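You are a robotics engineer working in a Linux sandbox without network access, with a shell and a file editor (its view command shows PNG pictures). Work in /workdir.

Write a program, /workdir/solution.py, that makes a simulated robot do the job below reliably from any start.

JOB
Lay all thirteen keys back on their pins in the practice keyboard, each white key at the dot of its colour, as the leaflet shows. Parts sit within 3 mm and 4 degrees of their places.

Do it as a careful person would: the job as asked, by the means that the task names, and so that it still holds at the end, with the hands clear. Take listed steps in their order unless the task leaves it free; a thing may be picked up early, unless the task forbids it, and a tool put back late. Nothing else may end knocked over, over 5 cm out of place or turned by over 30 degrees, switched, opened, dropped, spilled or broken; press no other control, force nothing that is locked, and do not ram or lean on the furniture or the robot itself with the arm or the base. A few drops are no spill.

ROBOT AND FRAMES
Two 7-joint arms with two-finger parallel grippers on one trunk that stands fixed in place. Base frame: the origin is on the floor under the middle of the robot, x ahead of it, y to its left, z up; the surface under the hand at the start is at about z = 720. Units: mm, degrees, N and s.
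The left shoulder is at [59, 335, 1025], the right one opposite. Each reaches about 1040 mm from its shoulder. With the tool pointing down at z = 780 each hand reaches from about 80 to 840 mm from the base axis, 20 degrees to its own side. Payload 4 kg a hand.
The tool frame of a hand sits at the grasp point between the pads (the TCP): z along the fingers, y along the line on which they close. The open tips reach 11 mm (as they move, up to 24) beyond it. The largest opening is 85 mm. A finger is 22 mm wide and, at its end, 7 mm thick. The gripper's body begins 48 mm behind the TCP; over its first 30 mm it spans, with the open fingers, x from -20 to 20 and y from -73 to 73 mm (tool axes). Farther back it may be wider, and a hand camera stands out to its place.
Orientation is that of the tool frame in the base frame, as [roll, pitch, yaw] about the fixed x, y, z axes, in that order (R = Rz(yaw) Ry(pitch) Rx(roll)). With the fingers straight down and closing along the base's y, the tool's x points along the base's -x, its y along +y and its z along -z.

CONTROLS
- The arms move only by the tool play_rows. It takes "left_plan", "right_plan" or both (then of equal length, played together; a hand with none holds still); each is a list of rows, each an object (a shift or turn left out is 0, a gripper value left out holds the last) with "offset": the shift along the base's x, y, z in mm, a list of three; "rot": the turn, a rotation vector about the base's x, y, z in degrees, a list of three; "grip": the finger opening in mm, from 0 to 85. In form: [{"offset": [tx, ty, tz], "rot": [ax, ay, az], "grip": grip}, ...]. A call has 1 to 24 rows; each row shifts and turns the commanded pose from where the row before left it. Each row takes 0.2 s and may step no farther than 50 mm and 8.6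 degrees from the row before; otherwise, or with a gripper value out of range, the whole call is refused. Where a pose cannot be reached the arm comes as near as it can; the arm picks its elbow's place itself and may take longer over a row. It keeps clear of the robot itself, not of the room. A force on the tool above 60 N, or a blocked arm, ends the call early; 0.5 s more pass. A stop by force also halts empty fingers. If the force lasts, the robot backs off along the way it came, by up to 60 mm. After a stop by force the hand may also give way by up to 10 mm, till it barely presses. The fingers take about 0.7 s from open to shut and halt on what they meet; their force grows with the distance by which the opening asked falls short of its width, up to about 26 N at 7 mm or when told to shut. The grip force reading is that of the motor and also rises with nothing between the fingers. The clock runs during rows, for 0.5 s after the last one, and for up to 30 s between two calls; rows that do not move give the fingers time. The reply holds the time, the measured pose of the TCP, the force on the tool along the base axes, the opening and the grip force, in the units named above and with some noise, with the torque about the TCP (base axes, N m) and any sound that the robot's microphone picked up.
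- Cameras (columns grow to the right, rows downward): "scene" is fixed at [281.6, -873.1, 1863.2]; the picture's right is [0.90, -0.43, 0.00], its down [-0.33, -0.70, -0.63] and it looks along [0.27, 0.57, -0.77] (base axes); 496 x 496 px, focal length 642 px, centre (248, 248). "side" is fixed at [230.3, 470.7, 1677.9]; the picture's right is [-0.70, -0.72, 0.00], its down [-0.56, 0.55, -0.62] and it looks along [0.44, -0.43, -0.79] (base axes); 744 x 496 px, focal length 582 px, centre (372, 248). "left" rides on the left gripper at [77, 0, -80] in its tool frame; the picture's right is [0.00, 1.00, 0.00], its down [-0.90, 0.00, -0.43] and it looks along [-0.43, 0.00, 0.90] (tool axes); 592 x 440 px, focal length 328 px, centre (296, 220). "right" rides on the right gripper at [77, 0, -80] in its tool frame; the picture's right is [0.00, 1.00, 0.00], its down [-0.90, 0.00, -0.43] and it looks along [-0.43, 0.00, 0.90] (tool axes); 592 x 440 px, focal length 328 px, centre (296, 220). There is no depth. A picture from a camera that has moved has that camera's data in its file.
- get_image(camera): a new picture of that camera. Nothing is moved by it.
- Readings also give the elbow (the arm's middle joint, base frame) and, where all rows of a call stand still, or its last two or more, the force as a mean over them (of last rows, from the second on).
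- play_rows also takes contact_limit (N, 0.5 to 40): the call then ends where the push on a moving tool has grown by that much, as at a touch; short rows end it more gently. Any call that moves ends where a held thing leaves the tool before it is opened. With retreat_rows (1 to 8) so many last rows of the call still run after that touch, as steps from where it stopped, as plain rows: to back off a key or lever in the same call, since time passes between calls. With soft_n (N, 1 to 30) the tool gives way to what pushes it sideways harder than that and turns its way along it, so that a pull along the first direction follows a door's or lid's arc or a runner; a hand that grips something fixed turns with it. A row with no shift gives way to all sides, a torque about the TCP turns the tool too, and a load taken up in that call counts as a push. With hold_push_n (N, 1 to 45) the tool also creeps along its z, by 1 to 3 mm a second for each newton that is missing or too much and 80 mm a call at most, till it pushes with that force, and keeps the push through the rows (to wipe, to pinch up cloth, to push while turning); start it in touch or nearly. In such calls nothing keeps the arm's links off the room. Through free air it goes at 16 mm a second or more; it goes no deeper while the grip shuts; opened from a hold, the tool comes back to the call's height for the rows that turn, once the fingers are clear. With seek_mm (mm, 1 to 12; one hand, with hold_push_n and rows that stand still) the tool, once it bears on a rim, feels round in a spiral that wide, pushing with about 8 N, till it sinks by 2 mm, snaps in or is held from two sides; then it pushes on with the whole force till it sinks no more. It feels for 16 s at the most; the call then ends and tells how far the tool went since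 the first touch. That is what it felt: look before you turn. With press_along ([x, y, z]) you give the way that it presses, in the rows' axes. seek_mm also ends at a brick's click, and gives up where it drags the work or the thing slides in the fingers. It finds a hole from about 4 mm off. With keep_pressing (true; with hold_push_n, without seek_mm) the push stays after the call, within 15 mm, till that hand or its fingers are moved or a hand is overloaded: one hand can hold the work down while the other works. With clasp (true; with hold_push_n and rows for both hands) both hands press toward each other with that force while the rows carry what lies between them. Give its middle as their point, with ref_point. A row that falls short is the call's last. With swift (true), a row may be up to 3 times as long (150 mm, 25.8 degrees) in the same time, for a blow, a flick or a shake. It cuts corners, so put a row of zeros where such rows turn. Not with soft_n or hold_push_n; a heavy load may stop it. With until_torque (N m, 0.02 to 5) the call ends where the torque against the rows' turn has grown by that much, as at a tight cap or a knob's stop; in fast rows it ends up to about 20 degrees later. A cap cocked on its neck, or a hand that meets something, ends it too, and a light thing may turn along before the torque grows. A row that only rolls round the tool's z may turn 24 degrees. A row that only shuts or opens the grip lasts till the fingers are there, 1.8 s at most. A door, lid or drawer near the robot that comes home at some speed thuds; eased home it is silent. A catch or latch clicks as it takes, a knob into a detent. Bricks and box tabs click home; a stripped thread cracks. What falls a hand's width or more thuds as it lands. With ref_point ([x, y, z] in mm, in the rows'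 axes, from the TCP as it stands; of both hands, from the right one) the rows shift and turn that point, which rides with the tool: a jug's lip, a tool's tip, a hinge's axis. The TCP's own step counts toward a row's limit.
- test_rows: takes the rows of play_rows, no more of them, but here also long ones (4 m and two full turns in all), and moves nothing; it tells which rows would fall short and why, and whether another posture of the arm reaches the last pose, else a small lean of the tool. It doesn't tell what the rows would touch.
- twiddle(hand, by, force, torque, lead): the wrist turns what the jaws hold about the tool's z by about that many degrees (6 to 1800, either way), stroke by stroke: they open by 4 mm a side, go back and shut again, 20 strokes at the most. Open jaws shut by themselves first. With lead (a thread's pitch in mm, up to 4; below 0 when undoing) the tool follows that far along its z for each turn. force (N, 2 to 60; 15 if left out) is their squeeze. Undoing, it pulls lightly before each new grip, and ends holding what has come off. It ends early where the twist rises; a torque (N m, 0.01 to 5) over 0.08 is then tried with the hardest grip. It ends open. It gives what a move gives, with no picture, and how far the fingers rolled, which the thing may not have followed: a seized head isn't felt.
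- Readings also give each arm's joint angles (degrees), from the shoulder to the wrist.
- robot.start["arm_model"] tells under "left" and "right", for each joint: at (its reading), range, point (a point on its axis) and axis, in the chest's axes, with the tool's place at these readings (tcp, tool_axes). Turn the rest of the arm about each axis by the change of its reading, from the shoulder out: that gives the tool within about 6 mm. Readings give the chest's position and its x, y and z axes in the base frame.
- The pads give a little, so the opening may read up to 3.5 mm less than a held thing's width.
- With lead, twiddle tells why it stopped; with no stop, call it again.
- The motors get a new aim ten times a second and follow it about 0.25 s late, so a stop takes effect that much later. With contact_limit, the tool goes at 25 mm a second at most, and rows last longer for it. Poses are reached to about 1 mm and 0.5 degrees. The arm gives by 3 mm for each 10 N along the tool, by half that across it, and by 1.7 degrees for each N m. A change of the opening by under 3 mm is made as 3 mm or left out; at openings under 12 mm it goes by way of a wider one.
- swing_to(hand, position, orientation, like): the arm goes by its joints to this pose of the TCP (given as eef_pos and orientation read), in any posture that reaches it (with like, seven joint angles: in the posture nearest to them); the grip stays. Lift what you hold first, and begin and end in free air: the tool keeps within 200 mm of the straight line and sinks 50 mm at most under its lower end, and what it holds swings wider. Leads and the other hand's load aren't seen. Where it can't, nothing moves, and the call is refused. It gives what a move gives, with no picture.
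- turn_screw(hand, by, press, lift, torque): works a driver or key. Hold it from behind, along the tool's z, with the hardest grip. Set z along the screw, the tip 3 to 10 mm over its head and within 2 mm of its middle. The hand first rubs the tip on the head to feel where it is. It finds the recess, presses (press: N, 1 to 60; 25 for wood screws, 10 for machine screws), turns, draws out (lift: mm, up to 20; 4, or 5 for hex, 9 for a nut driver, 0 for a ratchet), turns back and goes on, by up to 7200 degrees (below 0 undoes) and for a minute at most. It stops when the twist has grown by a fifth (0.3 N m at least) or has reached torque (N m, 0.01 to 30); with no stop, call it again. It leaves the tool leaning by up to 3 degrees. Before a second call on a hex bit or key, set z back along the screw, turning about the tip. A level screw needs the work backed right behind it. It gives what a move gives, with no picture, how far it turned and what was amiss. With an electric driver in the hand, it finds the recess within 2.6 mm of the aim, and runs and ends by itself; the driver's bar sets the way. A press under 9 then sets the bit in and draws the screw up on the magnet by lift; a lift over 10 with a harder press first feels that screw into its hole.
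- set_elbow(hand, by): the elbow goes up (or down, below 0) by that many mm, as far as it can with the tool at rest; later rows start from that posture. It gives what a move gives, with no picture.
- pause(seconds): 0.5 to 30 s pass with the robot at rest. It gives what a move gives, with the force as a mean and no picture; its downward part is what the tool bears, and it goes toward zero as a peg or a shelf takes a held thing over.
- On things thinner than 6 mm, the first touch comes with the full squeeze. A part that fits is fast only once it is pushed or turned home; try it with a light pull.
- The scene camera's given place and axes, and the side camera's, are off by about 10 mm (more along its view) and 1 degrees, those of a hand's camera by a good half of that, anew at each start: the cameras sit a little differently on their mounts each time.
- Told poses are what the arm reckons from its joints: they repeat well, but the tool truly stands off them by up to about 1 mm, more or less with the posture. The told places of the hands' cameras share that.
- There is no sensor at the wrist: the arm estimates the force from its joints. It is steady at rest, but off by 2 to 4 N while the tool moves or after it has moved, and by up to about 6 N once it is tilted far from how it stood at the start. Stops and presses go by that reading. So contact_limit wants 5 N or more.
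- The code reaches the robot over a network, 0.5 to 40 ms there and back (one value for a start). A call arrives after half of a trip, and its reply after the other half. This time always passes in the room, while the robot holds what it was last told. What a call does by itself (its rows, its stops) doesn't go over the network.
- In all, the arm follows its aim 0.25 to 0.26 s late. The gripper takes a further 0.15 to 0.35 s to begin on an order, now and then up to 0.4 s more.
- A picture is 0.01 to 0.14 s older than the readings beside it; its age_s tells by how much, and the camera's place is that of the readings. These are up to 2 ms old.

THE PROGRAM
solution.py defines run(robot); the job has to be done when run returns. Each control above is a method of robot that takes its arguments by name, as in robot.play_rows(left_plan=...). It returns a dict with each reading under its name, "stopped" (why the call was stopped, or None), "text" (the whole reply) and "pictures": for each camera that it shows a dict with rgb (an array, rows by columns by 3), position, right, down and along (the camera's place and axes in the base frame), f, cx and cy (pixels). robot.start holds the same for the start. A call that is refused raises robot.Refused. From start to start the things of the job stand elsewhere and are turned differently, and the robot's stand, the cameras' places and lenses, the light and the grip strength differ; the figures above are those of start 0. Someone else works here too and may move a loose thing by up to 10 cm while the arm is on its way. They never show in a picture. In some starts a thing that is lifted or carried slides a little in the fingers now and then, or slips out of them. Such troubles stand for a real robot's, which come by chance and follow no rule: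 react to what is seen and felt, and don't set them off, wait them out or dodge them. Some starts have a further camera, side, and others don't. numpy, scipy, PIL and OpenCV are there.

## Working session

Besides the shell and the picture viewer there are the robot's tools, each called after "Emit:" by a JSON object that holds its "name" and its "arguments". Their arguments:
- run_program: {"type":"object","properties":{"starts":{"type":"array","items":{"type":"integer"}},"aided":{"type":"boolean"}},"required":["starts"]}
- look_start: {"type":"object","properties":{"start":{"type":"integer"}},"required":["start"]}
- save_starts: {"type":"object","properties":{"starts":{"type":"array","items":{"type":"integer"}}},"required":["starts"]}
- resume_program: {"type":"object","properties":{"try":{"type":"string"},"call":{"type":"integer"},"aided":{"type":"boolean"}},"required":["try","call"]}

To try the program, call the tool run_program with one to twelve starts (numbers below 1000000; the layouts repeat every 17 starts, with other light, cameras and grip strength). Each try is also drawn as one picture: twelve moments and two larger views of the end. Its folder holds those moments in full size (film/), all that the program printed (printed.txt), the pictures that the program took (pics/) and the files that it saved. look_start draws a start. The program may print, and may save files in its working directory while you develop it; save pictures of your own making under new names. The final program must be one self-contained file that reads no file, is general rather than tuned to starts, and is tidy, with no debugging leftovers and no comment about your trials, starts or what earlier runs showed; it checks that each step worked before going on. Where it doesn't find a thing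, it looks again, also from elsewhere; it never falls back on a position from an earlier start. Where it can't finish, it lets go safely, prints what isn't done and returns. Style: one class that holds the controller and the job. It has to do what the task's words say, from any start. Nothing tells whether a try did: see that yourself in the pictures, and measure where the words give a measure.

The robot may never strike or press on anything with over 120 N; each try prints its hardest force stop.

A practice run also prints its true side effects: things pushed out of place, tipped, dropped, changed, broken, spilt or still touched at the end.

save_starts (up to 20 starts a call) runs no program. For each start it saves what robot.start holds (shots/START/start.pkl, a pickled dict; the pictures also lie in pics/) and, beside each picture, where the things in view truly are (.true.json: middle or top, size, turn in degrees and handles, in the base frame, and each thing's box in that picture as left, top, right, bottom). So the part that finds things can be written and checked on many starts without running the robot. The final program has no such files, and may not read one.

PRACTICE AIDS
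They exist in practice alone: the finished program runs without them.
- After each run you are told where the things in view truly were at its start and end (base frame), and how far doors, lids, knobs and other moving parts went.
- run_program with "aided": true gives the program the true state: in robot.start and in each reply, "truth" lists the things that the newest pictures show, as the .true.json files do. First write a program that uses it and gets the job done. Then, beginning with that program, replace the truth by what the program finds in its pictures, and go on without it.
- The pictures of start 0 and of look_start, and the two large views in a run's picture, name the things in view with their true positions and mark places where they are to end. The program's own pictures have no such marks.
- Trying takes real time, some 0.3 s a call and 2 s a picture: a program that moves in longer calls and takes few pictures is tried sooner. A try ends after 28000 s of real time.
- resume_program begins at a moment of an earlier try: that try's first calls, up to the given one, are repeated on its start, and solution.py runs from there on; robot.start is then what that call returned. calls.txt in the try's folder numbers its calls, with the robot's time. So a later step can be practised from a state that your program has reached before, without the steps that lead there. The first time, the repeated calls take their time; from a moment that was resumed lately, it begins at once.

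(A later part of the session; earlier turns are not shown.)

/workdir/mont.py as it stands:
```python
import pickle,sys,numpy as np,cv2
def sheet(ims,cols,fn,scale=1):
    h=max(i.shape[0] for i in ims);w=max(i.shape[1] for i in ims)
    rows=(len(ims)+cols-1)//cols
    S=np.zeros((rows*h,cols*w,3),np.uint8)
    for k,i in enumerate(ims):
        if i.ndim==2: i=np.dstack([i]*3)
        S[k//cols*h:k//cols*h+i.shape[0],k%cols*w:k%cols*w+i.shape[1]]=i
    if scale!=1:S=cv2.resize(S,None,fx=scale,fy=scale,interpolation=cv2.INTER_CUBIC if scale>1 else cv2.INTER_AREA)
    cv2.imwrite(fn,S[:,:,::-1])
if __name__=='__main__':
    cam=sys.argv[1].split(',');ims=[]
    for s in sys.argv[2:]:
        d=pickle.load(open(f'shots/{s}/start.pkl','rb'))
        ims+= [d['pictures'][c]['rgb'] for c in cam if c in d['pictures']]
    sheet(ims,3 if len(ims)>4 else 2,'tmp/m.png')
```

```bash
cd /workdir; head -48 runs/004_start0/printed.txt | cut -c1-160; python3 -c "
import pickle,glob
from mont import sheet
def L(k):
    d=pickle.load(open(f'runs/004_start0/f{k:02d}.pkl','rb'))['pictures']; return list(d.values())[0]['rgb']
sheet([L(k) for k in range(12)],3,'tmp/m.png')
sheet([L(k) for k in (13,14,15,16,17,20,21,22,23,24,25,29)],3,'tmp/m2.png')
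"
```

```text
swing left [-19.   1.   0. 121. -14.  35.  29.] [-22.3, 1.0, -2.9, 120.6, -13.7, 35.4, 29.0] [449.9, 420.3, 999.7] 6.4 None
swing right [ 14.   7.   0. 114.  10.  35. -22.] [13.2, 6.8, -1.3, 114.1, 10.8, 35.2, -21.7] [499.8, -249.7, 1000.6] 15.4 None
right hand would fall short: row 1 (row 1: joint 4 at its end (1 is at the shoulder); short by 123.0 mm and 0.0 degrees; no clear posture reaches the last pose 
every row is in reach
move right [617.2 -39.2 995. ] got [617.5 -39.3 993.9] err 1.09 0.29 F [-0.4, 1.5, -2.4] w 85.2 t 17.6
0 [35.2, 32.7, 0.0, 76.5, 20.1, 53.0, -50.9] [249.0, -202.9, 1378.9]
move right [617.2 -39.2 895. ] got [617.5 -39.8 895. ] err 0.63 0.29 F [-1.5, 0.4, 0.1] w 85.2 t 19.1
1 [36.9, 38.8, 3.0, 85.5, 22.8, 38.6, -56.7] [274.0, -176.0, 1353.1]
move right [557.5 -33.  815. ] got [557.7 -33.4 814. ] err 1.06 0.27 F [-0.2, 0.2, 0.1] w 85.2 t 20.7
2 [46.7, 42.0, 10.5, 99.0, 26.8, 23.9, -69.1] [258.0, -128.0, 1336.9]
move right [686.8 -46.6 815. ] got [687.1 -46.4 814.8] err 0.34 0.40 F [0.9, -0.2, -1.8] w 85.2 t 22.3
3 [32.1, 51.4, 2.6, 76.2, 22.9, 34.1, -54.2] [342.1, -160.0, 1287.1]
move right [ 684.5 -114.7  815. ] got [ 684.5 -115.1  814.3] err 0.78 0.32 F [-0.5, 1.6, -0.6] w 85.2 t 24.0
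4 [6.7, 48.5, -18.9, 87.1, 28.6, 23.3, -16.8] [371.9, -298.9, 1305.1]
move right [698.7  20.6 815. ] got [698.9  20.2 814.6] err 0.53 0.38 F [0.4, 2.0, -0.1] w 85.2 t 26.6
5 [42.6, 66.2, 13.1, 42.6, 13.1, 65.2, -79.2] [347.0, -72.9, 1193.0]
move right [611.4 -94.5 824.8] got [611.5 -95.2 824.5] err 0.73 0.20 F [-1.8, 1.5, 0.9] w 85.2 t 28.9
6 [7.6, 40.9, -14.6, 109.3, 38.2, -3.1, -66.4] [333.0, -298.9, 1343.9]
move right [620.8  -5.4 821.3] got [621.8  -5.  820.6] err 1.28 0.12 F [-0.6, 0.6, 0.6] w 85.2 t 31.0
7 [44.4, 57.3, 0.1, 65.0, 36.4, 61.3, -64.8] [317.0, -86.0, 1252.0]
move right [585.2 -35.9 809.6] got [585.6 -35.7 809.3] err 0.55 0.45 F [-0.5, 2.9, 1.2] w 85.2 t 33.4
8 [85.2, 66.4, 61.3, 111.1, 58.8, -9.6, -128.8] [100.8, 56.0, 1188.2]
move right [643.3 -42.  833.6] got [643.7 -41.6 833.2] err 0.67 0.25 F [0.3, 0.2, 0.2] w 85.2 t 36.3
9 [16.4, 57.3, -27.1, 59.2, 28.5, 65.1, -49.1] [400.0, -236.1, 1254.0]
move right [654.6 -41.7 809. ] got [655.8 -41.4 809. ] err 1.18 0.36 F [-1.9, 1.9, -0.5] w 85.2 t 39.0
10 [25.3, 47.7, 9.1, 105.9, 48.4, -25.9, -36.1] [344.0, -201.9, 1306.9]
move right [654.3 -44.6 809. ] got [654.9 -43.8 808.4] err 1.18 0.18 F [-1.0, 4.5, -1.9] w 85.2 t 42.4
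11 [67.3, 76.5, 62.3, 59.3, -16.3, 62.0, -84.6] [226.9, 44.9, 1117.9]
move right [746.5 -52.8 815. ] got [747.6 -52.1 815. ] err 1.31 0.27 F [-0.8, 3.0, 0.2] w 85.2 t 44.7
12 [40.3, 59.7, 29.7, 62.6, -17.3, 40.8, -24.2] [341.9, -99.1, 1235.0]
move right [ 585.9 -337.6  945. ] got [ 586.5 -337.1  944.1] err 1.18 0.27 F [0.8, 1.4, -1.2] w 85.2 t 47.3
13 [17.6, 21.3, 22.4, 107.9, -13.0, 27.8, 5.5] [209.2, -289.0, 1416.1]
move right [ 717.7 -230.8  795. ] got [ 718.6 -230.   794.4] err 1.29 0.27 F [0.5, 1.1, 0.0] w 85.2 t 49.5
14 [23.9, 50.5, 20.7, 86.5, -20.4, 22.1, -2.7] [360.1, -203.0, 1291.1]
move right [ 618.3 -220.3  795. ] got [ 619.4 -219.3  794.7] err 1.54 0.27 F [-0.8, -0.3, -0.6] w 85.2 t 51.0
15 [29.2, 42.3, 19.7, 106.7, -20.8, 9.9, -3.7] [310.9, -196.1, 1334.1]
move right [ 707.3 -330.2  795. ] got [ 707.9 -330.2  794.3] err 0.89 0.27 F [-0.3, 1.7, -0.4] w 85.2 t 52.8
16 [8.6, 47.5, 11.8, 91.4, -17.1, 17.5, 6.5] [368.9, -289.0, 1307.9]
move right [ 607.8 -319.8  795. ] got [ 607.9 -319.1  795. ] err 0.70 0.30 F [-0.6, 0.9, -2.4] w 85.2 t 54.3
17 [9.3, 39.3, 8.7, 112.0, -17.4, 4.4, 7.0] [325.1, -292.0, 1350.1]
move right [ 696.8 -429.7  795. ] got [ 696.7 -429.3  794.6] err 0.55 0.27 F [-0.2, 2.8, -1.0] w 85.2 t 56.1
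18 [-7.8, 46.9, 3.2, 92.1, -13.1, 16.5, 14.9] [364.1, -377.1, 1312.0]
move right [ 597.4 -419.2  795. ] got [ 597.2 -418.8  795. ] err 0.49 0.30 F [0.6, 0.5, -1.4] w 85.2 t 57.6
19 [-11.8, 39.0, -1.7, 112.6, -12.8, 3.5, 17.0] [317.9, -388.9, 1351.9]
move right [ 639.3 -403.3  794. ] got [ 639.3 -402.3  793.4] err 1.13 0.24 F [0.3, 1.2, 0.4] w 85.2 t 59.6
20 [-51.7, 59.4, -41.5, 97.9, -17.2, 19.4, 32.7] [278.0, -616.9, 1242.1]
move right [ 543.4 -333.1  791. ] got [ 543.5 -332.2  790.1] err 1.33 0.27 F [-0.5, 2.2, -1.0] w 85.2 t 62.5
21 [-19.7, 64.1, -34.3, 144.8, -19.2, -84.4, 26.1] [413.2, -463.0, 1211.9]
```

View /workdir/tmp/m.png

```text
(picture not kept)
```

View /workdir/tmp/m2.png

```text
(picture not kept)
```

```bash
cd /workdir; cat > ba.py <<'E'
import numpy as np,pickle,cv2,glob,sys
from scipy.spatial.transform import Rotation as Rot
from scipy.optimize import least_squares
from scipy.sparse import lil_matrix
np.set_printoptions(precision=3,suppress=True,linewidth=150)
def load(fn):
    d=pickle.load(open(fn,'rb')); h,p=list(d['pictures'].items())[0]
    R=np.array([p['right'],p['down'],p['along']]).T; u,_,v=np.linalg.svd(R); R=u@v
    return dict(rgb=p['rgb'],R=R,c=np.array(p['position']),f=p['f'],h=h,d=d)
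if __name__=='__main__':
  out={}
  for hand,ks in(('right',list(range(22))),('left',list(range(22,31)))):
    V=[load(f'runs/004_start0/f{k:02d}.pkl') for k in ks]
    if hand=='right': print(V[0]['d'].keys())
    sift=cv2.SIFT_create(contrastThreshold=0.02)
    for v in V:
        g=cv2.cvtColor(v['rgb'],cv2.COLOR_RGB2GRAY); m=np.full(g.shape,255,np.uint8); m[270:,:190]=0; m[270:,405:]=0
        kp,de=sift.detectAndCompute(g,m); v['kp']=np.array([k.pt for k in kp])+0.5-0.25; v['de']=de
    M=[]
    def ray(v,uv,R=None,f=None,k1=0,pp=(296,220)):
        x=(uv-pp)/(f or v['f']); x=x*(1+k1*(x**2).sum(1))[:,None]
        d=np.c_[x,np.ones(len(x))]@(v['R'] if R is None else R).T
        return d/np.linalg.norm(d,axis=1)[:,None]
    def tri(c1,d1,c2,d2):
        b=c2-c1; dd=(d1*d2).sum(1); e=d1@b; f=d2@b
        t1=(e-dd*f)/(1-dd**2+1e-9); t2=(dd*e-f)/(1-dd**2+1e-9)
        n=np.cross(d1,d2); n/=np.linalg.norm(n,axis=1)[:,None]
        return (c1+t1[:,None]*d1+c2+t2[:,None]*d2)/2,(n@b)/((np.abs(t1)+np.abs(t2))/2)*328
    for i in range(len(V)):
        for j in range(i):
            if not 30<np.linalg.norm(V[i]['c']-V[j]['c'])<260: continue
            mm=cv2.BFMatcher().knnMatch(V[i]['de'],V[j]['de'],k=2)
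            g=np.array([(a.queryIdx,a.trainIdx) for a,b in mm if a.distance<0.7*b.distance])
            if len(g)<8: continue
            a,b=V[i]['kp'][g[:,0]],V[j]['kp'][g[:,1]]
            X,e=tri(V[i]['c'],ray(V[i],a),V[j]['c'],ray(V[j],b))
            ok=(np.abs(e)<12)&(X[:,2]>700)&(X[:,2]<800)
            if ok.sum()>=8: M.append((i,j,a[ok],b[ok]))
    print(len(M),sum(len(m[2]) for m in M))
    def poses(x):
        dR=Rot.from_rotvec(x[3:6],degrees=True).as_matrix(); P=[]
        for i,v in enumerate(V):
            e=x[10+6*i:16+6*i]
            P.append((v['c']+v['R']@x[:3]+e[:3],Rot.from_rotvec(e[3:],degrees=True).as_matrix()@v['R']@dR))
        return P
    def res(x,s1,s2,free):
        P=poses(x);r=[]
        for i,j,a,b in M:
            kw=dict(f=327.8+x[6],k1=x[7],pp=np.array([296+x[8],220+x[9]]))
            r.append(tri(P[i][0],ray(V[i],a,P[i][1],**kw),P[j][0],ray(V[j],b,P[j][1],**kw))[1])
        r=np.concatenate(r); r=np.sign(r)*np.sqrt(np.log1p((r/0.4)**2))
        e=x[10:].reshape(-1,6)
        return np.r_[r,x[:3]/8,x[3:6]/1,(e[:,:3]/s1).ravel(),(e[:,3:]/s2).ravel(),x[6:10]/np.array([5,.1,3,3])/free]
    x=np.zeros(10+6*len(V))
    for s1,s2,free in((.01,.002,1e-3),(.3,.05,1),(.3,.05,1e-3)):
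        s=least_squares(res,x,args=(s1,s2,free),max_nfev=30);x=s.x
        n=sum(len(m[2]) for m in M)
        print(hand,x[:10],'med',np.median(np.abs(s.fun[:n])),'cost',s.cost,'pose sd',x[10:].reshape(-1,6).std(0))
    for k,p in zip(ks,poses(x)): out[k]=p
  pickle.dump(out,open('tmp/poses.pkl','wb'))
E
time python3 ba.py
```

```text
dict_keys(['stopped', 'text', 'taken', 'truth', 'pictures'])
78 1625
right [ 1.298 -5.934  5.604 -0.418 -0.385 -0.142 -0.    -0.    -0.     0.   ] med 0.9449814586749344 cost 1223.8351241699215 pose sd [0.003 0.002 0.001 0.    0.    0.   ]
right [ 1.056 -5.445  5.514 -0.26  -0.453 -0.154  0.637 -0.    -0.71  -0.347] med 0.8190728956975158 cost 1115.8150466844263 pose sd [0.149 0.122 0.164 0.019 0.017 0.028]
right [ 1.316 -5.419  5.798 -0.311 -0.405 -0.147  0.    -0.    -0.    -0.   ] med 0.8238512734000114 cost 1117.7064753242134 pose sd [0.154 0.122 0.16  0.02  0.018 0.026]
17 410
left [ 0.39   1.426  2.407  0.199 -0.566  0.252  0.    -0.     0.     0.   ] med 0.9133163365292453 cost 298.71862334339005 pose sd [0.002 0.001 0.001 0.    0.    0.   ]
left [ 0.016 -0.487  1.072  0.147 -0.532  0.282  0.964  0.     0.453  0.246] med 0.8345537462676111 cost 281.9650622034535 pose sd [0.097 0.069 0.09  0.01  0.011 0.016]
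left [ 0.03   0.831  1.562  0.143 -0.545  0.282  0.    -0.     0.     0.   ] med 0.8407789487198366 cost 282.65584858548715 pose sd [0.083 0.096 0.099 0.011 0.011 0.016]
real	0m46.708s
user	0m57.144s
sys	0m0.335s
```

```bash
cd /workdir; cat > orth.py <<'E'
from ba import *
from mont import sheet
P=pickle.load(open('tmp/poses.pkl','rb'))
def view(k):
    v=load(f'runs/004_start0/f{k:02d}.pkl'); v['c'],v['R']=P[k]; return v
def Rz(a): return Rot.from_euler('z',a,degrees=True).as_matrix()
def proj(v,X):
    q=(X-v['c'])@v['R']; return q[...,:2]/q[...,2:]*327.8+np.array([296,220])-0.5
def back(v,uv,z):
    d=v['R']@np.r_[(np.array(uv)+0.5-[296,220])/327.8,1]; return v['c']+d*(z-v['c'][2])/d[2]
def tri(obs):
    A=np.zeros((3,3));b=np.zeros(3)
    for k,uv in obs:
        v=view(k); d=v['R']@np.r_[(np.array(uv)+0.5-[296,220])/327.8,1]; d/=np.linalg.norm(d); M=np.eye(3)-np.outer(d,d);A+=M;b+=M@v['c']
    X=np.linalg.solve(A,b); return X,[np.round(proj(view(k),X)-uv,1) for k,uv in obs]
if __name__=='__main__':
    o=np.array([653,-43,720.]);R=Rz(-6)
    def T(name,*obs):
        X,e=tri([(k,(u-592*(k%3),w-440*(k//3))) for k,u,w in obs]); print(name,(X-o)@R,np.abs(e).max())
    T('cheek BL outer',(1,743,30),(3,81,521),(5,1307,594),(8,1333,927))
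    T('cheek BR outer',(1,1038,29),(3,515,518),(4,1063,596),(8,1631,924))
    T('cheek BL inner',(1,760,30),(3,106,521),(5,1328,586))
    T('dot C',(0,221,341),(1,781,390),(9,178,1714))
    T('dot D',(0,243,341),(1,812,390),(2,1367,358),(9,212,1714))
    T('dot B',(0,352,341),(1,964,391),(2,1591,360),(9,383,1714))
    T('dot C2',(0,374,341),(1,994,391),(9,417,1714))
    T('green BL',(1,769,276),(2,1305,195),(8,1310,1187),(9,146,1600))
    T('green BR',(1,1010,276),(2,1657,195),(9,450,1600))
    T('green FL',(0,211,317),(1,768,354))
    T('bal FL',(1,766,197),(2,1297,73),(8,1322,1080))
    T('bal BL',(1,766,152),(3,114,696),(9,104,1437))
    T('back FL',(1,764,79),(3,114,592),(8,1346,965),(5,1367,642))
    T('back BL',(1,764,42),(3,114,540))
    T('pin back 0',(1,757,38),(3,92,545),(8,1343,913),(5,1342,606))
    T('pin back 12',(1,1021,37),(3,491,542),(8,1608,909),(4,1017,598))
    T('pin white 0',(1,756,184),(3,88,775),(8,1308,1037),(9,92,1509),(2,1269,19))
    T('pin white 7',(1,1014,184),(3,495,775),(8,1642,1033),(9,491,1510),(2,1683,17))
    T('pin black 0',(1,777,152),(3,120,724),(8,1343,1001),(9,113,1461))
    T('pin black 4',(1,966,151),(3,418,725),(8,1573,1000),(9,421,1461))
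E
python3 orth.py
```

```text
cheek BL outer [144.138 107.804  29.404] 2.9
cheek BR outer [ 144.034 -110.848   29.038] 2.1
cheek BL inner [143.614  95.685  29.182] 0.7
dot C [-130.894   82.453   22.656] 0.4
dot D [-130.262   58.427   23.166] 0.8
dot B [-130.009  -59.488   23.055] 1.1
dot C2 [-129.643  -82.893   23.409] 1.0
green BL [-43.095  93.449  16.548] 3.5
green BR [-42.856 -95.965  16.439] 1.0
green FL [-107.521   96.046   12.858] 0.7
bal FL [19.057 93.978 24.067] 1.0
bal BL [54.154 94.387 24.315] 1.4
back FL [108.889  93.677  26.301] 1.2
back BL [135.583  93.533  26.673] 0.9
pin back 0 [122.607  86.559  55.86 ] 1.6
pin back 12 [122.932 -84.107  56.394] 5.6
pin white 0 [26.05  86.826 58.456] 1.7
pin white 7 [ 26.073 -82.865  59.404] 0.7
pin black 0 [47.06  72.264 60.349] 0.9
pin black 4 [ 46.929 -50.658  60.25 ] 1.0
```

```bash
cd /workdir; cat > o2.py <<'E'
from orth import *
def ortho(v,o,ex,ey,xr,yr,s=6,grid=10):
    xs=np.arange(xr[0],xr[1],1/s); ys=np.arange(yr[1],yr[0],-1/s)
    X=o+xs[None,:,None]*ex+ys[:,None,None]*ey
    uv=proj(v,X).astype(np.float32)
    im=cv2.remap(v['rgb'],uv[...,0],uv[...,1],cv2.INTER_CUBIC)
    for x in range(int(np.ceil(xr[0]/grid))*grid,int(xr[1]),grid):
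        u=int((x-xr[0])*s); im[:8,u]=(0,255,255); im[-8:,u]=(0,255,255); cv2.putText(im,str(x),(u+2,18),0,.35,(0,255,255))
    for y in range(int(np.ceil(yr[0]/grid))*grid,int(yr[1]),grid):
        w=min(int((yr[1]-y)*s),len(im)-1); im[w,:8]=(0,255,255); cv2.putText(im,str(y),(10,w+4),0,.35,(0,255,255))
    return im
if __name__=='__main__':
    ims=[]
    R=Rz(-6)
    for k,z in((14,741),(15,741)):
        ims.append(ortho(view(k),np.array([723,-224,z]),R[:,0],R[:,1],(-135,135),(-15,15)))
    R=Rz(-4)
    for k,z in((23,740),(24,751)):
        ims.append(ortho(view(k),np.array([721,146,z]),R[:,0],R[:,1],(-135,135),(-15,15)))
    R=Rz(-5)
    ims.append(ortho(view(20),np.array([672,-409,720])-6*R[:,1],R[:,0],np.array([0,0,1.]),(-135,135),(-3,37)))
    R=Rz(-6)
    ims.append(ortho(view(7),np.array([723,-224,720])+6*R[:,1],R[:,0],np.array([0,0,1.]),(-135,135),(-3,37)))
    ims.append(ortho(view(8),np.array([653,-43,720])+26*R[:,0],-R[:,1],np.array([0,0,1.]),(-135,135),(18,66)))
    cv2.imwrite('tmp/m.png',np.vstack(ims)[:,:,::-1])
E
python3 o2.py
```

```text
(no output)
```

View /workdir/tmp/m.png

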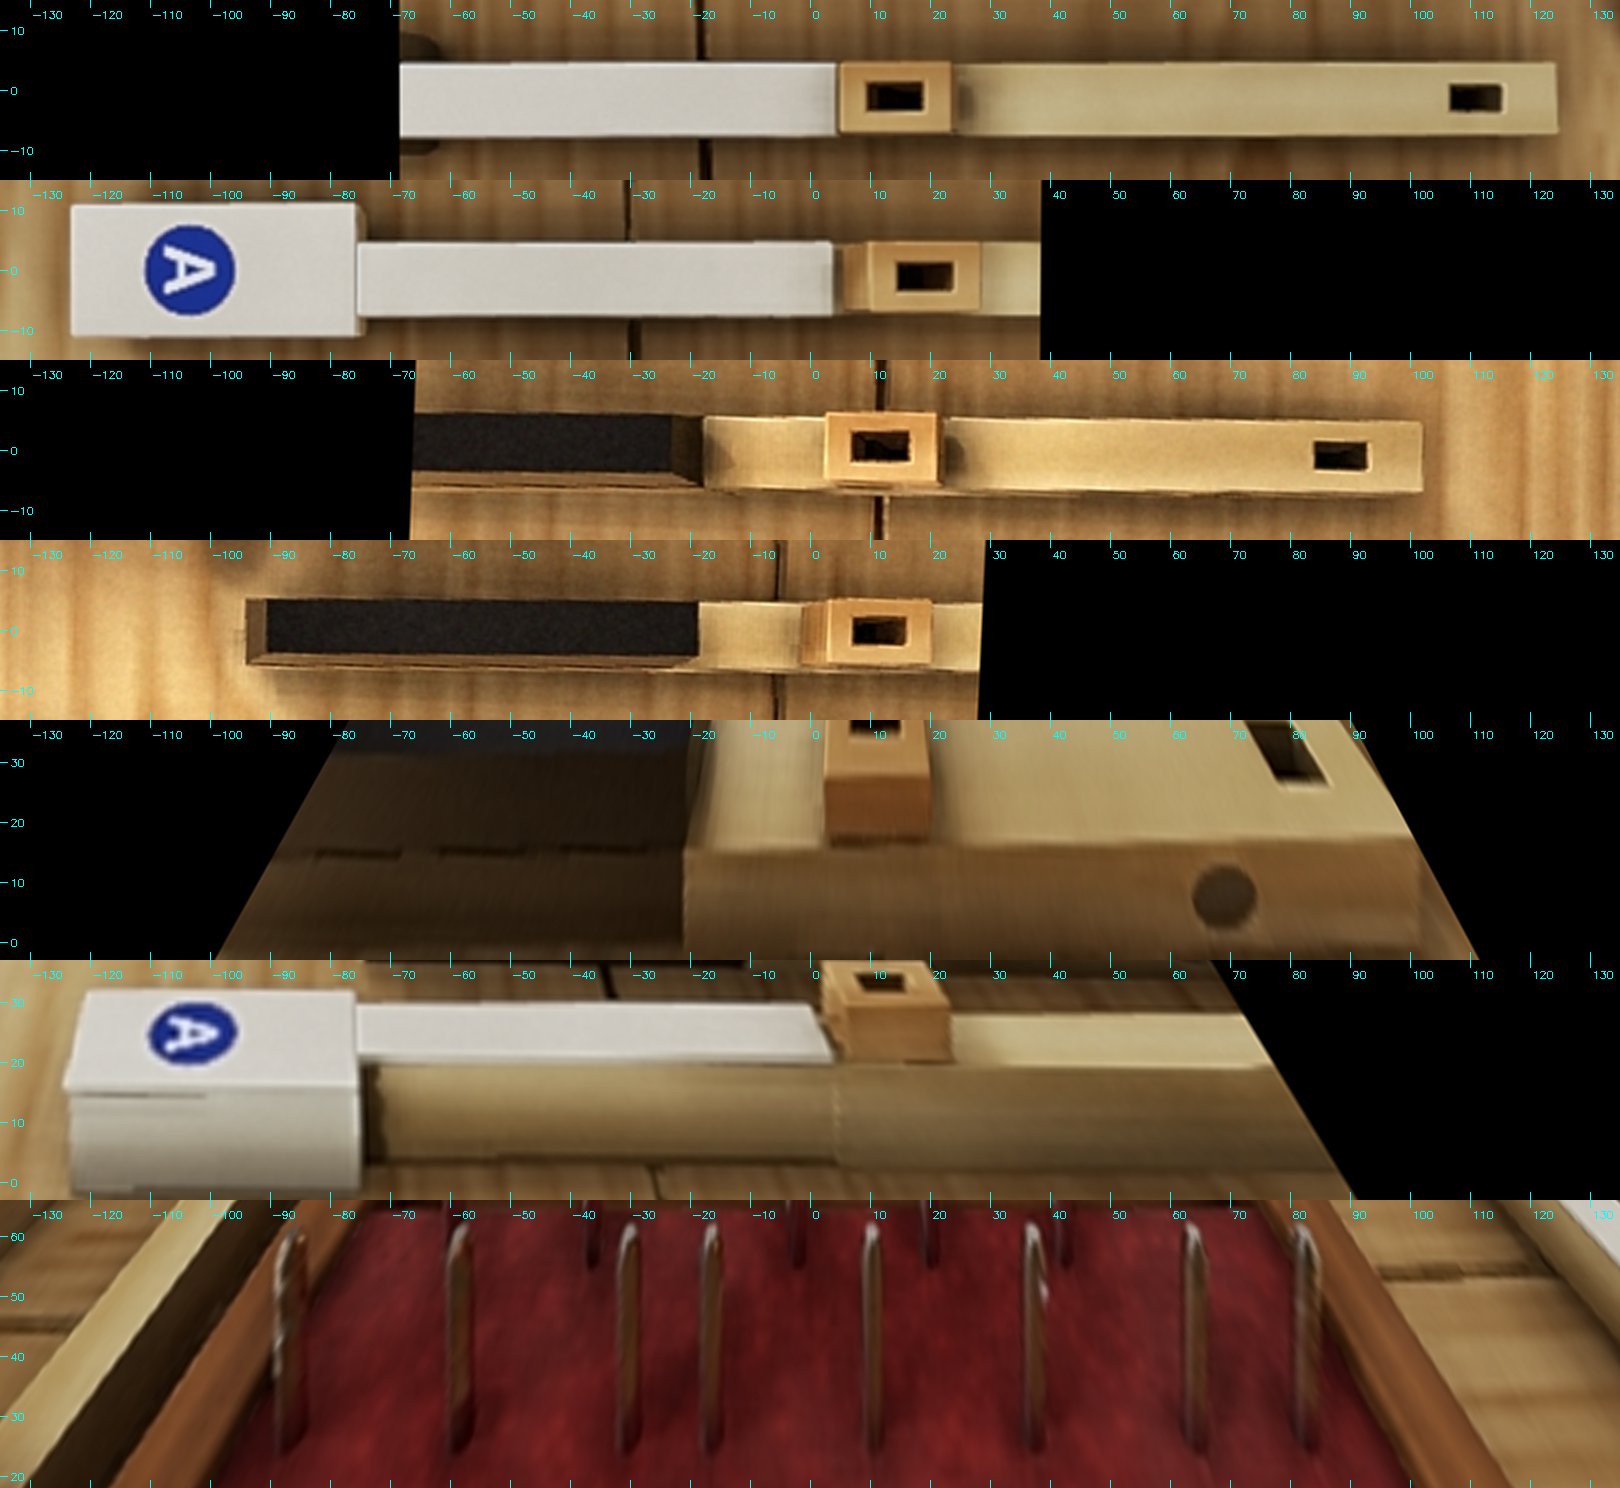

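```bash
cd /workdir; cat > meas.py <<'E'
from ba import *
from scipy.ndimage import map_coordinates,gaussian_filter1d
from mont import sheet
import json
P0=pickle.load(open('tmp/poses.pkl','rb'))
def Rz(a): return Rot.from_euler('z',a,degrees=True).as_matrix()
V={k:load(f'runs/004_start0/f{k:02d}.pkl') for k in range(31)}
par={};sig={}
def add(n,v,s): par[n]=v;sig[n]=s
for h,x in(('right',[1.3,-5.4,5.8,-.31,-.4,-.147]),('left',[0,.8,1.5,.14,-.545,.28])):
    for i in range(6): add(f'{h}{i}',x[i],10 if i<3 else 1)
for k in V:
    for i in range(6): add(f'v{k}_{i}',0,.25 if i<3 else .04)
objs={'frame':(653,-43.7,-6),'A':(723,-224,-6),'k1':(743,-276,-5),'c':(679,-315,-2),'D':(675,-375,-4),'k2':(672,-409,-5),'F':(665,-467,-14),'E':(664,99,-6),'k3':(721,146,-4),'B':(646,200,0),'G':(697,256,-4),'k4':(706,298,-5),'C':(755,334,-2),'k5':(769,470,-32)}
for o,p in objs.items():
    add(o+'_x',p[0],.4);add(o+'_y',p[1],.4 if o=='frame' else 1);add(o+'_a',p[2],.5)
for n,v in dict(cw=110,cl=144,cz=30,b0=109,b1=135.5,bz=26,m0=19,m1=54,mz=24,g0=-107,g1=-43,gz=15,dx=-130,dp=23.5,dz=23,dr=8,wx=26,kx=47,tx=122.7,wz=60,kz=60,tz=56,
   wfront=-125,whead=-77,wtop=4,wend=125,wz1=18,lz=16,bt=28,wb=14,ws=112,hw=11.2,lw=6,cw2=11.2,sw=2.3,sl=4.3,sw2=2.3,sl2=4.3,bl=9,bw=5.7,dotx=-105,dotr=7.5,kf=-94,kb=-19,kt=31,kw=4.5,kbn=11,ks=88,kend=100,klw=6).items(): add(n,v,5)
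for n,s in(('cz',.3),('cl',5),('wend',.01),('kend',.01),('bt',5)): sig[n]=s
for k in range(13): add(f'p{k}',94-13.708*(k+.5) if k<12 else -82.25,3)
for o,v in dict(C=5,D=0,E=-5,F=5,G=1.5,A=-1.3,B=-5,c=0).items(): add(o+'_off',v,3)
names=list(par); x0=np.array([par[n] for n in names],float); S=np.array([sig[n] for n in names])
def rect(x0,x1,y0,y1,z,sides='fblr',n=5):
    E=[]
    def seg(a,b,nn):
        a=np.array(a,float);b=np.array(b,float)
        for t in (np.arange(nn)+1)/(nn+1): E.append((a+(b-a)*t,(b-a)/np.linalg.norm(b-a)))
    if 'f' in sides: seg((x0,y0,z),(x0,y1,z),n if y1-y0>30 else 3)
    if 'b' in sides: seg((x1,y0,z),(x1,y1,z),n if y1-y0>30 else 3)
    if 'l' in sides: seg((x0,y1,z),(x1,y1,z),n)
    if 'r' in sides: seg((x0,y0,z),(x1,y0,z),n)
    return E
def circ(x,y,z,r): return [(np.array([x+r*np.cos(a),y+r*np.sin(a),z]),np.array([-np.sin(a),np.cos(a),0])) for a in np.arange(8)*np.pi/4]
def model(p,o):
    g=type('g',(),p)
    if o=='frame':
        E=rect(g.b0,g.b1,-90,90,g.bz,'f',20)+rect(g.m0,g.m1,-90,90,g.mz,'fb',20)+rect(g.g0,g.g1,-90,90,g.gz,'b',20)
        E+=rect(-g.cl,g.cl,96,g.cw,g.cz,'bl',20)+rect(-g.cl,g.cl,-g.cw,-96,g.cz,'br',20)
        for i in range(8): E+=circ(g.dx,(i-3.5)*g.dp,g.dz,g.dr)
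        return E
    if o[0]=='k':
        return rect(g.kbn-g.bl,g.kbn+g.bl,-g.bw,g.bw,g.bt,n=3)+rect(g.kbn-g.sl,g.kbn+g.sl,-g.sw,g.sw,g.bt,n=3)+rect(g.ks-g.sl2,g.ks+g.sl2,-g.sw2,g.sw2,g.lz,n=3)+rect(30,g.kend,-g.klw,g.klw,g.lz,'blr')+rect(g.kf,g.kb,-g.kw,g.kw,g.kt,'fblr')
    y=p[o+'_off']; w=g.cw2 if o=='c' else g.lw
    return rect(g.wb-g.bl,g.wb+g.bl,y-g.bw,y+g.bw,g.bt,n=3)+rect(g.wb-g.sl,g.wb+g.sl,y-g.sw,y+g.sw,g.bt,n=3)+rect(g.ws-g.sl2,g.ws+g.sl2,y-g.sw2,y+g.sw2,g.lz,n=3)+rect(30,g.wend,y-w,y+w,g.lz,'blr')+rect(g.whead,g.wtop,y-w,y+w,g.wz1,'blr')+rect(g.wfront,g.whead,-g.hw,g.hw,g.wz1,'flr')+circ(g.dotx,0,g.wz1,g.dotr)
def world(p):
    X=[];T=[];L=[]
    for o in objs:
        E=model(p,o);R=Rz(p[o+'_a']);t=np.array([p[o+'_x'],p[o+'_y'],720])
        X.append(np.array([e[0] for e in E])@R.T+t);T.append(np.array([e[1] for e in E])@R.T);L+=[o]*len(E)
    R=Rz(p['frame_a']);t=np.array([p['frame_x'],p['frame_y'],720])
    pins=[(p['tx'],p[f'p{k}'],p['tz']) for k in range(13)]+[(p['kx'],p[f'p{k}'],p['kz']) if k in(1,3,6,8,10) else (p['wx'],p[f'p{k}'],p['wz']) for k in range(13)]
    return np.vstack(X),np.vstack(T),np.array(pins)@R.T+t
def cam(p,k):
    v=V[k];h=v['h'];x=np.array([p[f'{h}{i}'] for i in range(6)]);e=np.array([p[f'v{k}_{i}'] for i in range(6)])
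    return v['c']+v['R']@x[:3]+e[:3],Rot.from_rotvec(e[3:],degrees=True).as_matrix()@v['R']@Rot.from_rotvec(x[3:],degrees=True).as_matrix()
def proj(c,X):
    q=(X-c[0])@c[1]; return q[...,:2]/q[...,2:]*327.8+np.array([295.5,219.5])
def ok(uv,m=8): return (uv[:,0]>m)&(uv[:,0]<592-m)&(uv[:,1]>m)&(uv[:,1]<440-m)&~((uv[:,1]>268)&((uv[:,0]<190)|(uv[:,0]>405)))
x=x0.copy()
for it,rng in enumerate((4,3,2,1.5,1.5,1.5)):
    p=dict(zip(names,x));X,T,Q=world(p);obs=[]
    for k,v in V.items():
        c=cam(p,k);uv=proj(c,X);t=proj(c,X+T)-uv;t/=np.linalg.norm(t,axis=1)[:,None];n=np.c_[-t[:,1],t[:,0]]
        d=X-c[0];dist=np.linalg.norm(d,axis=1)
        i=np.where(ok(uv)&(dist<290)&(-d[:,2]/dist>.6))[0]
        s=np.arange(-rng-2,rng+2.01,.25);g=v['rgb'].astype(float)@[.3,.59,.11]
        pr=sum(map_coordinates(g,(uv[i,None]+s[None,:,None]*n[i,None]+o*t[i,None]).transpose(2,0,1)[::-1],order=3) for o in(-1,0,1))/3
        G=np.abs(gaussian_filter1d(pr,2,axis=1,order=1))[:,8:-8];j=G.argmax(1);good=(j>0)&(j<G.shape[1]-1)&(G.max(1)>2)
        j=np.clip(j,1,G.shape[1]-2);a=np.arange(len(j));off=s[8:-8][j]+.125*(G[a,j-1]-G[a,j+1])/(G[a,j-1]-2*G[a,j]+G[a,j+1]-1e-9)
        i=i[good];pu=proj(c,Q);pi=[];pv=[]
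        b=cv2.GaussianBlur(v['rgb'][...,2].astype(np.float32),(0,0),.8)
        for m in np.where(ok(pu))[0]:
            dd=Q[m]-c[0]
            if -dd[2]/np.linalg.norm(dd)<.8 or np.linalg.norm(dd)>260: continue
            u,w=np.round(pu[m]).astype(int);W=b[w-5:w+6,u-5:u+6];W=np.maximum(W-(W.max()*.65+.35*np.median(W)),0)
            if b[w-5:w+6,u-5:u+6].max()<90: continue
            yy,xx=np.mgrid[-5:6,-5:6];pi.append(m);pv.append((u+(W*xx).sum()/W.sum(),w+(W*yy).sum()/W.sum()))
        obs.append((k,i,uv[i]+off[good,None]*n[i],n[i],np.array(pi,int),np.array(pv).reshape(-1,2)))
    cache={}
    def res(x,geo=True):
        p=dict(zip(names,x))
        if geo: cache['w']=world(p)
        X,T,Q=cache['w'];r=[]
        for k,i,m,n,pi,pv in obs:
            c=cam(p,k);r.append(((proj(c,X[i])-m)*n).sum(1));r.append((proj(c,Q[pi])-pv).ravel())
        return np.concatenate(r)
    r=res(x);J=np.array([(res(x+1e-3*np.eye(len(x))[j],not names[j].startswith(('v','left','right')))-r)/1e-3 for j in range(len(x))]).T
    dx=np.zeros(len(x))
    for _ in range(8):
        w=1/(1+((r+J@dx)/(.3 if it>1 else 1))**2)/.5**2
        dx=-np.linalg.solve((J.T*w)@J+np.diag(1/S**2),(J.T*w)@r+(x-x0)/S**2)
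    x+=dx;print(it,len(r),np.median(np.abs(r+J@dx)))
p=dict(zip(names,x))
print(' '.join(f'{n}={p[n]:.2f}' for n in names if not n.startswith('v')))
print(np.array([[p[f'v{k}_{i}'] for i in range(6)] for k in V]).std(0))
pickle.dump({k:cam(p,k) for k in V},open('tmp/poses2.pkl','wb'));json.dump(p,open('tmp/par.json','w'))
E
time python3 meas.py
```

```text
0 4001 0.21669041004195244
1 4234 0.18812270737940684
2 4243 0.1557861554410805
3 4150 0.14357262382415098
4 4147 0.14197517679198982
5 4150 0.1405090350787035
right0=1.60 right1=-5.11 right2=5.44 right3=-0.37 right4=-0.48 right5=-0.11 left0=0.14 left1=2.77 left2=1.28 left3=0.23 left4=-0.55 left5=0.37 frame_x=653.03 frame_y=-43.30 frame_a=-6.06 A_x=723.61 A_y=-224.16 A_a=-5.91 k1_x=743.27 k1_y=-276.32 k1_a=-4.70 c_x=679.58 c_y=-316.07 c_a=-2.36 D_x=675.37 D_y=-375.19 D_a=-4.31 k2_x=671.92 k2_y=-409.65 k2_a=-4.67 F_x=665.17 F_y=-467.31 F_a=-13.69 E_x=665.15 E_y=98.86 E_a=-5.68 k3_x=722.17 k3_y=145.91 k3_a=-4.42 B_x=645.36 B_y=200.06 B_a=0.16 G_x=694.95 G_y=255.47 G_a=-4.44 k4_x=707.56 k4_y=297.21 k4_a=-5.02 C_x=752.14 C_y=333.44 C_a=-2.11 k5_x=770.41 k5_y=469.93 k5_a=-32.06 cw=109.79 cl=144.29 cz=29.37 b0=108.98 b1=135.50 bz=25.01 m0=18.86 m1=53.85 mz=25.31 g0=-107.00 g1=-43.73 gz=17.10 dx=-129.99 dp=23.49 dz=24.44 dr=7.88 wx=25.57 kx=46.57 tx=122.63 wz=60.35 kz=60.38 tz=56.33 wfront=-124.96 whead=-77.00 wtop=2.95 wend=125.00 wz1=20.13 lz=18.18 bt=28.19 wb=14.00 ws=111.17 hw=11.12 lw=6.26 cw2=11.13 sw=2.39 sl=4.53 sw2=2.38 sl2=4.49 bl=8.89 bw=5.43 dotx=-105.02 dotr=7.58 kf=-93.57 kb=-21.61 kt=31.26 kw=4.60 kbn=10.29 ks=86.38 kend=100.00 klw=6.03 p0=86.94 p1=72.79 p2=58.69 p3=44.60 p4=30.46 p5=16.70 p6=3.27 p7=-10.15 p8=-23.60 p9=-37.04 p10=-50.45 p11=-63.89 p12=-82.33 C_off=4.66 D_off=-0.10 E_off=-4.63 F_off=5.12 G_off=1.53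 A_off=-1.70 B_off=-5.25 c_off=-0.04
[0.167 0.154 0.135 0.016 0.019 0.016]
real	0m11.795s
user	0m12.604s
sys	0m0.188s
```

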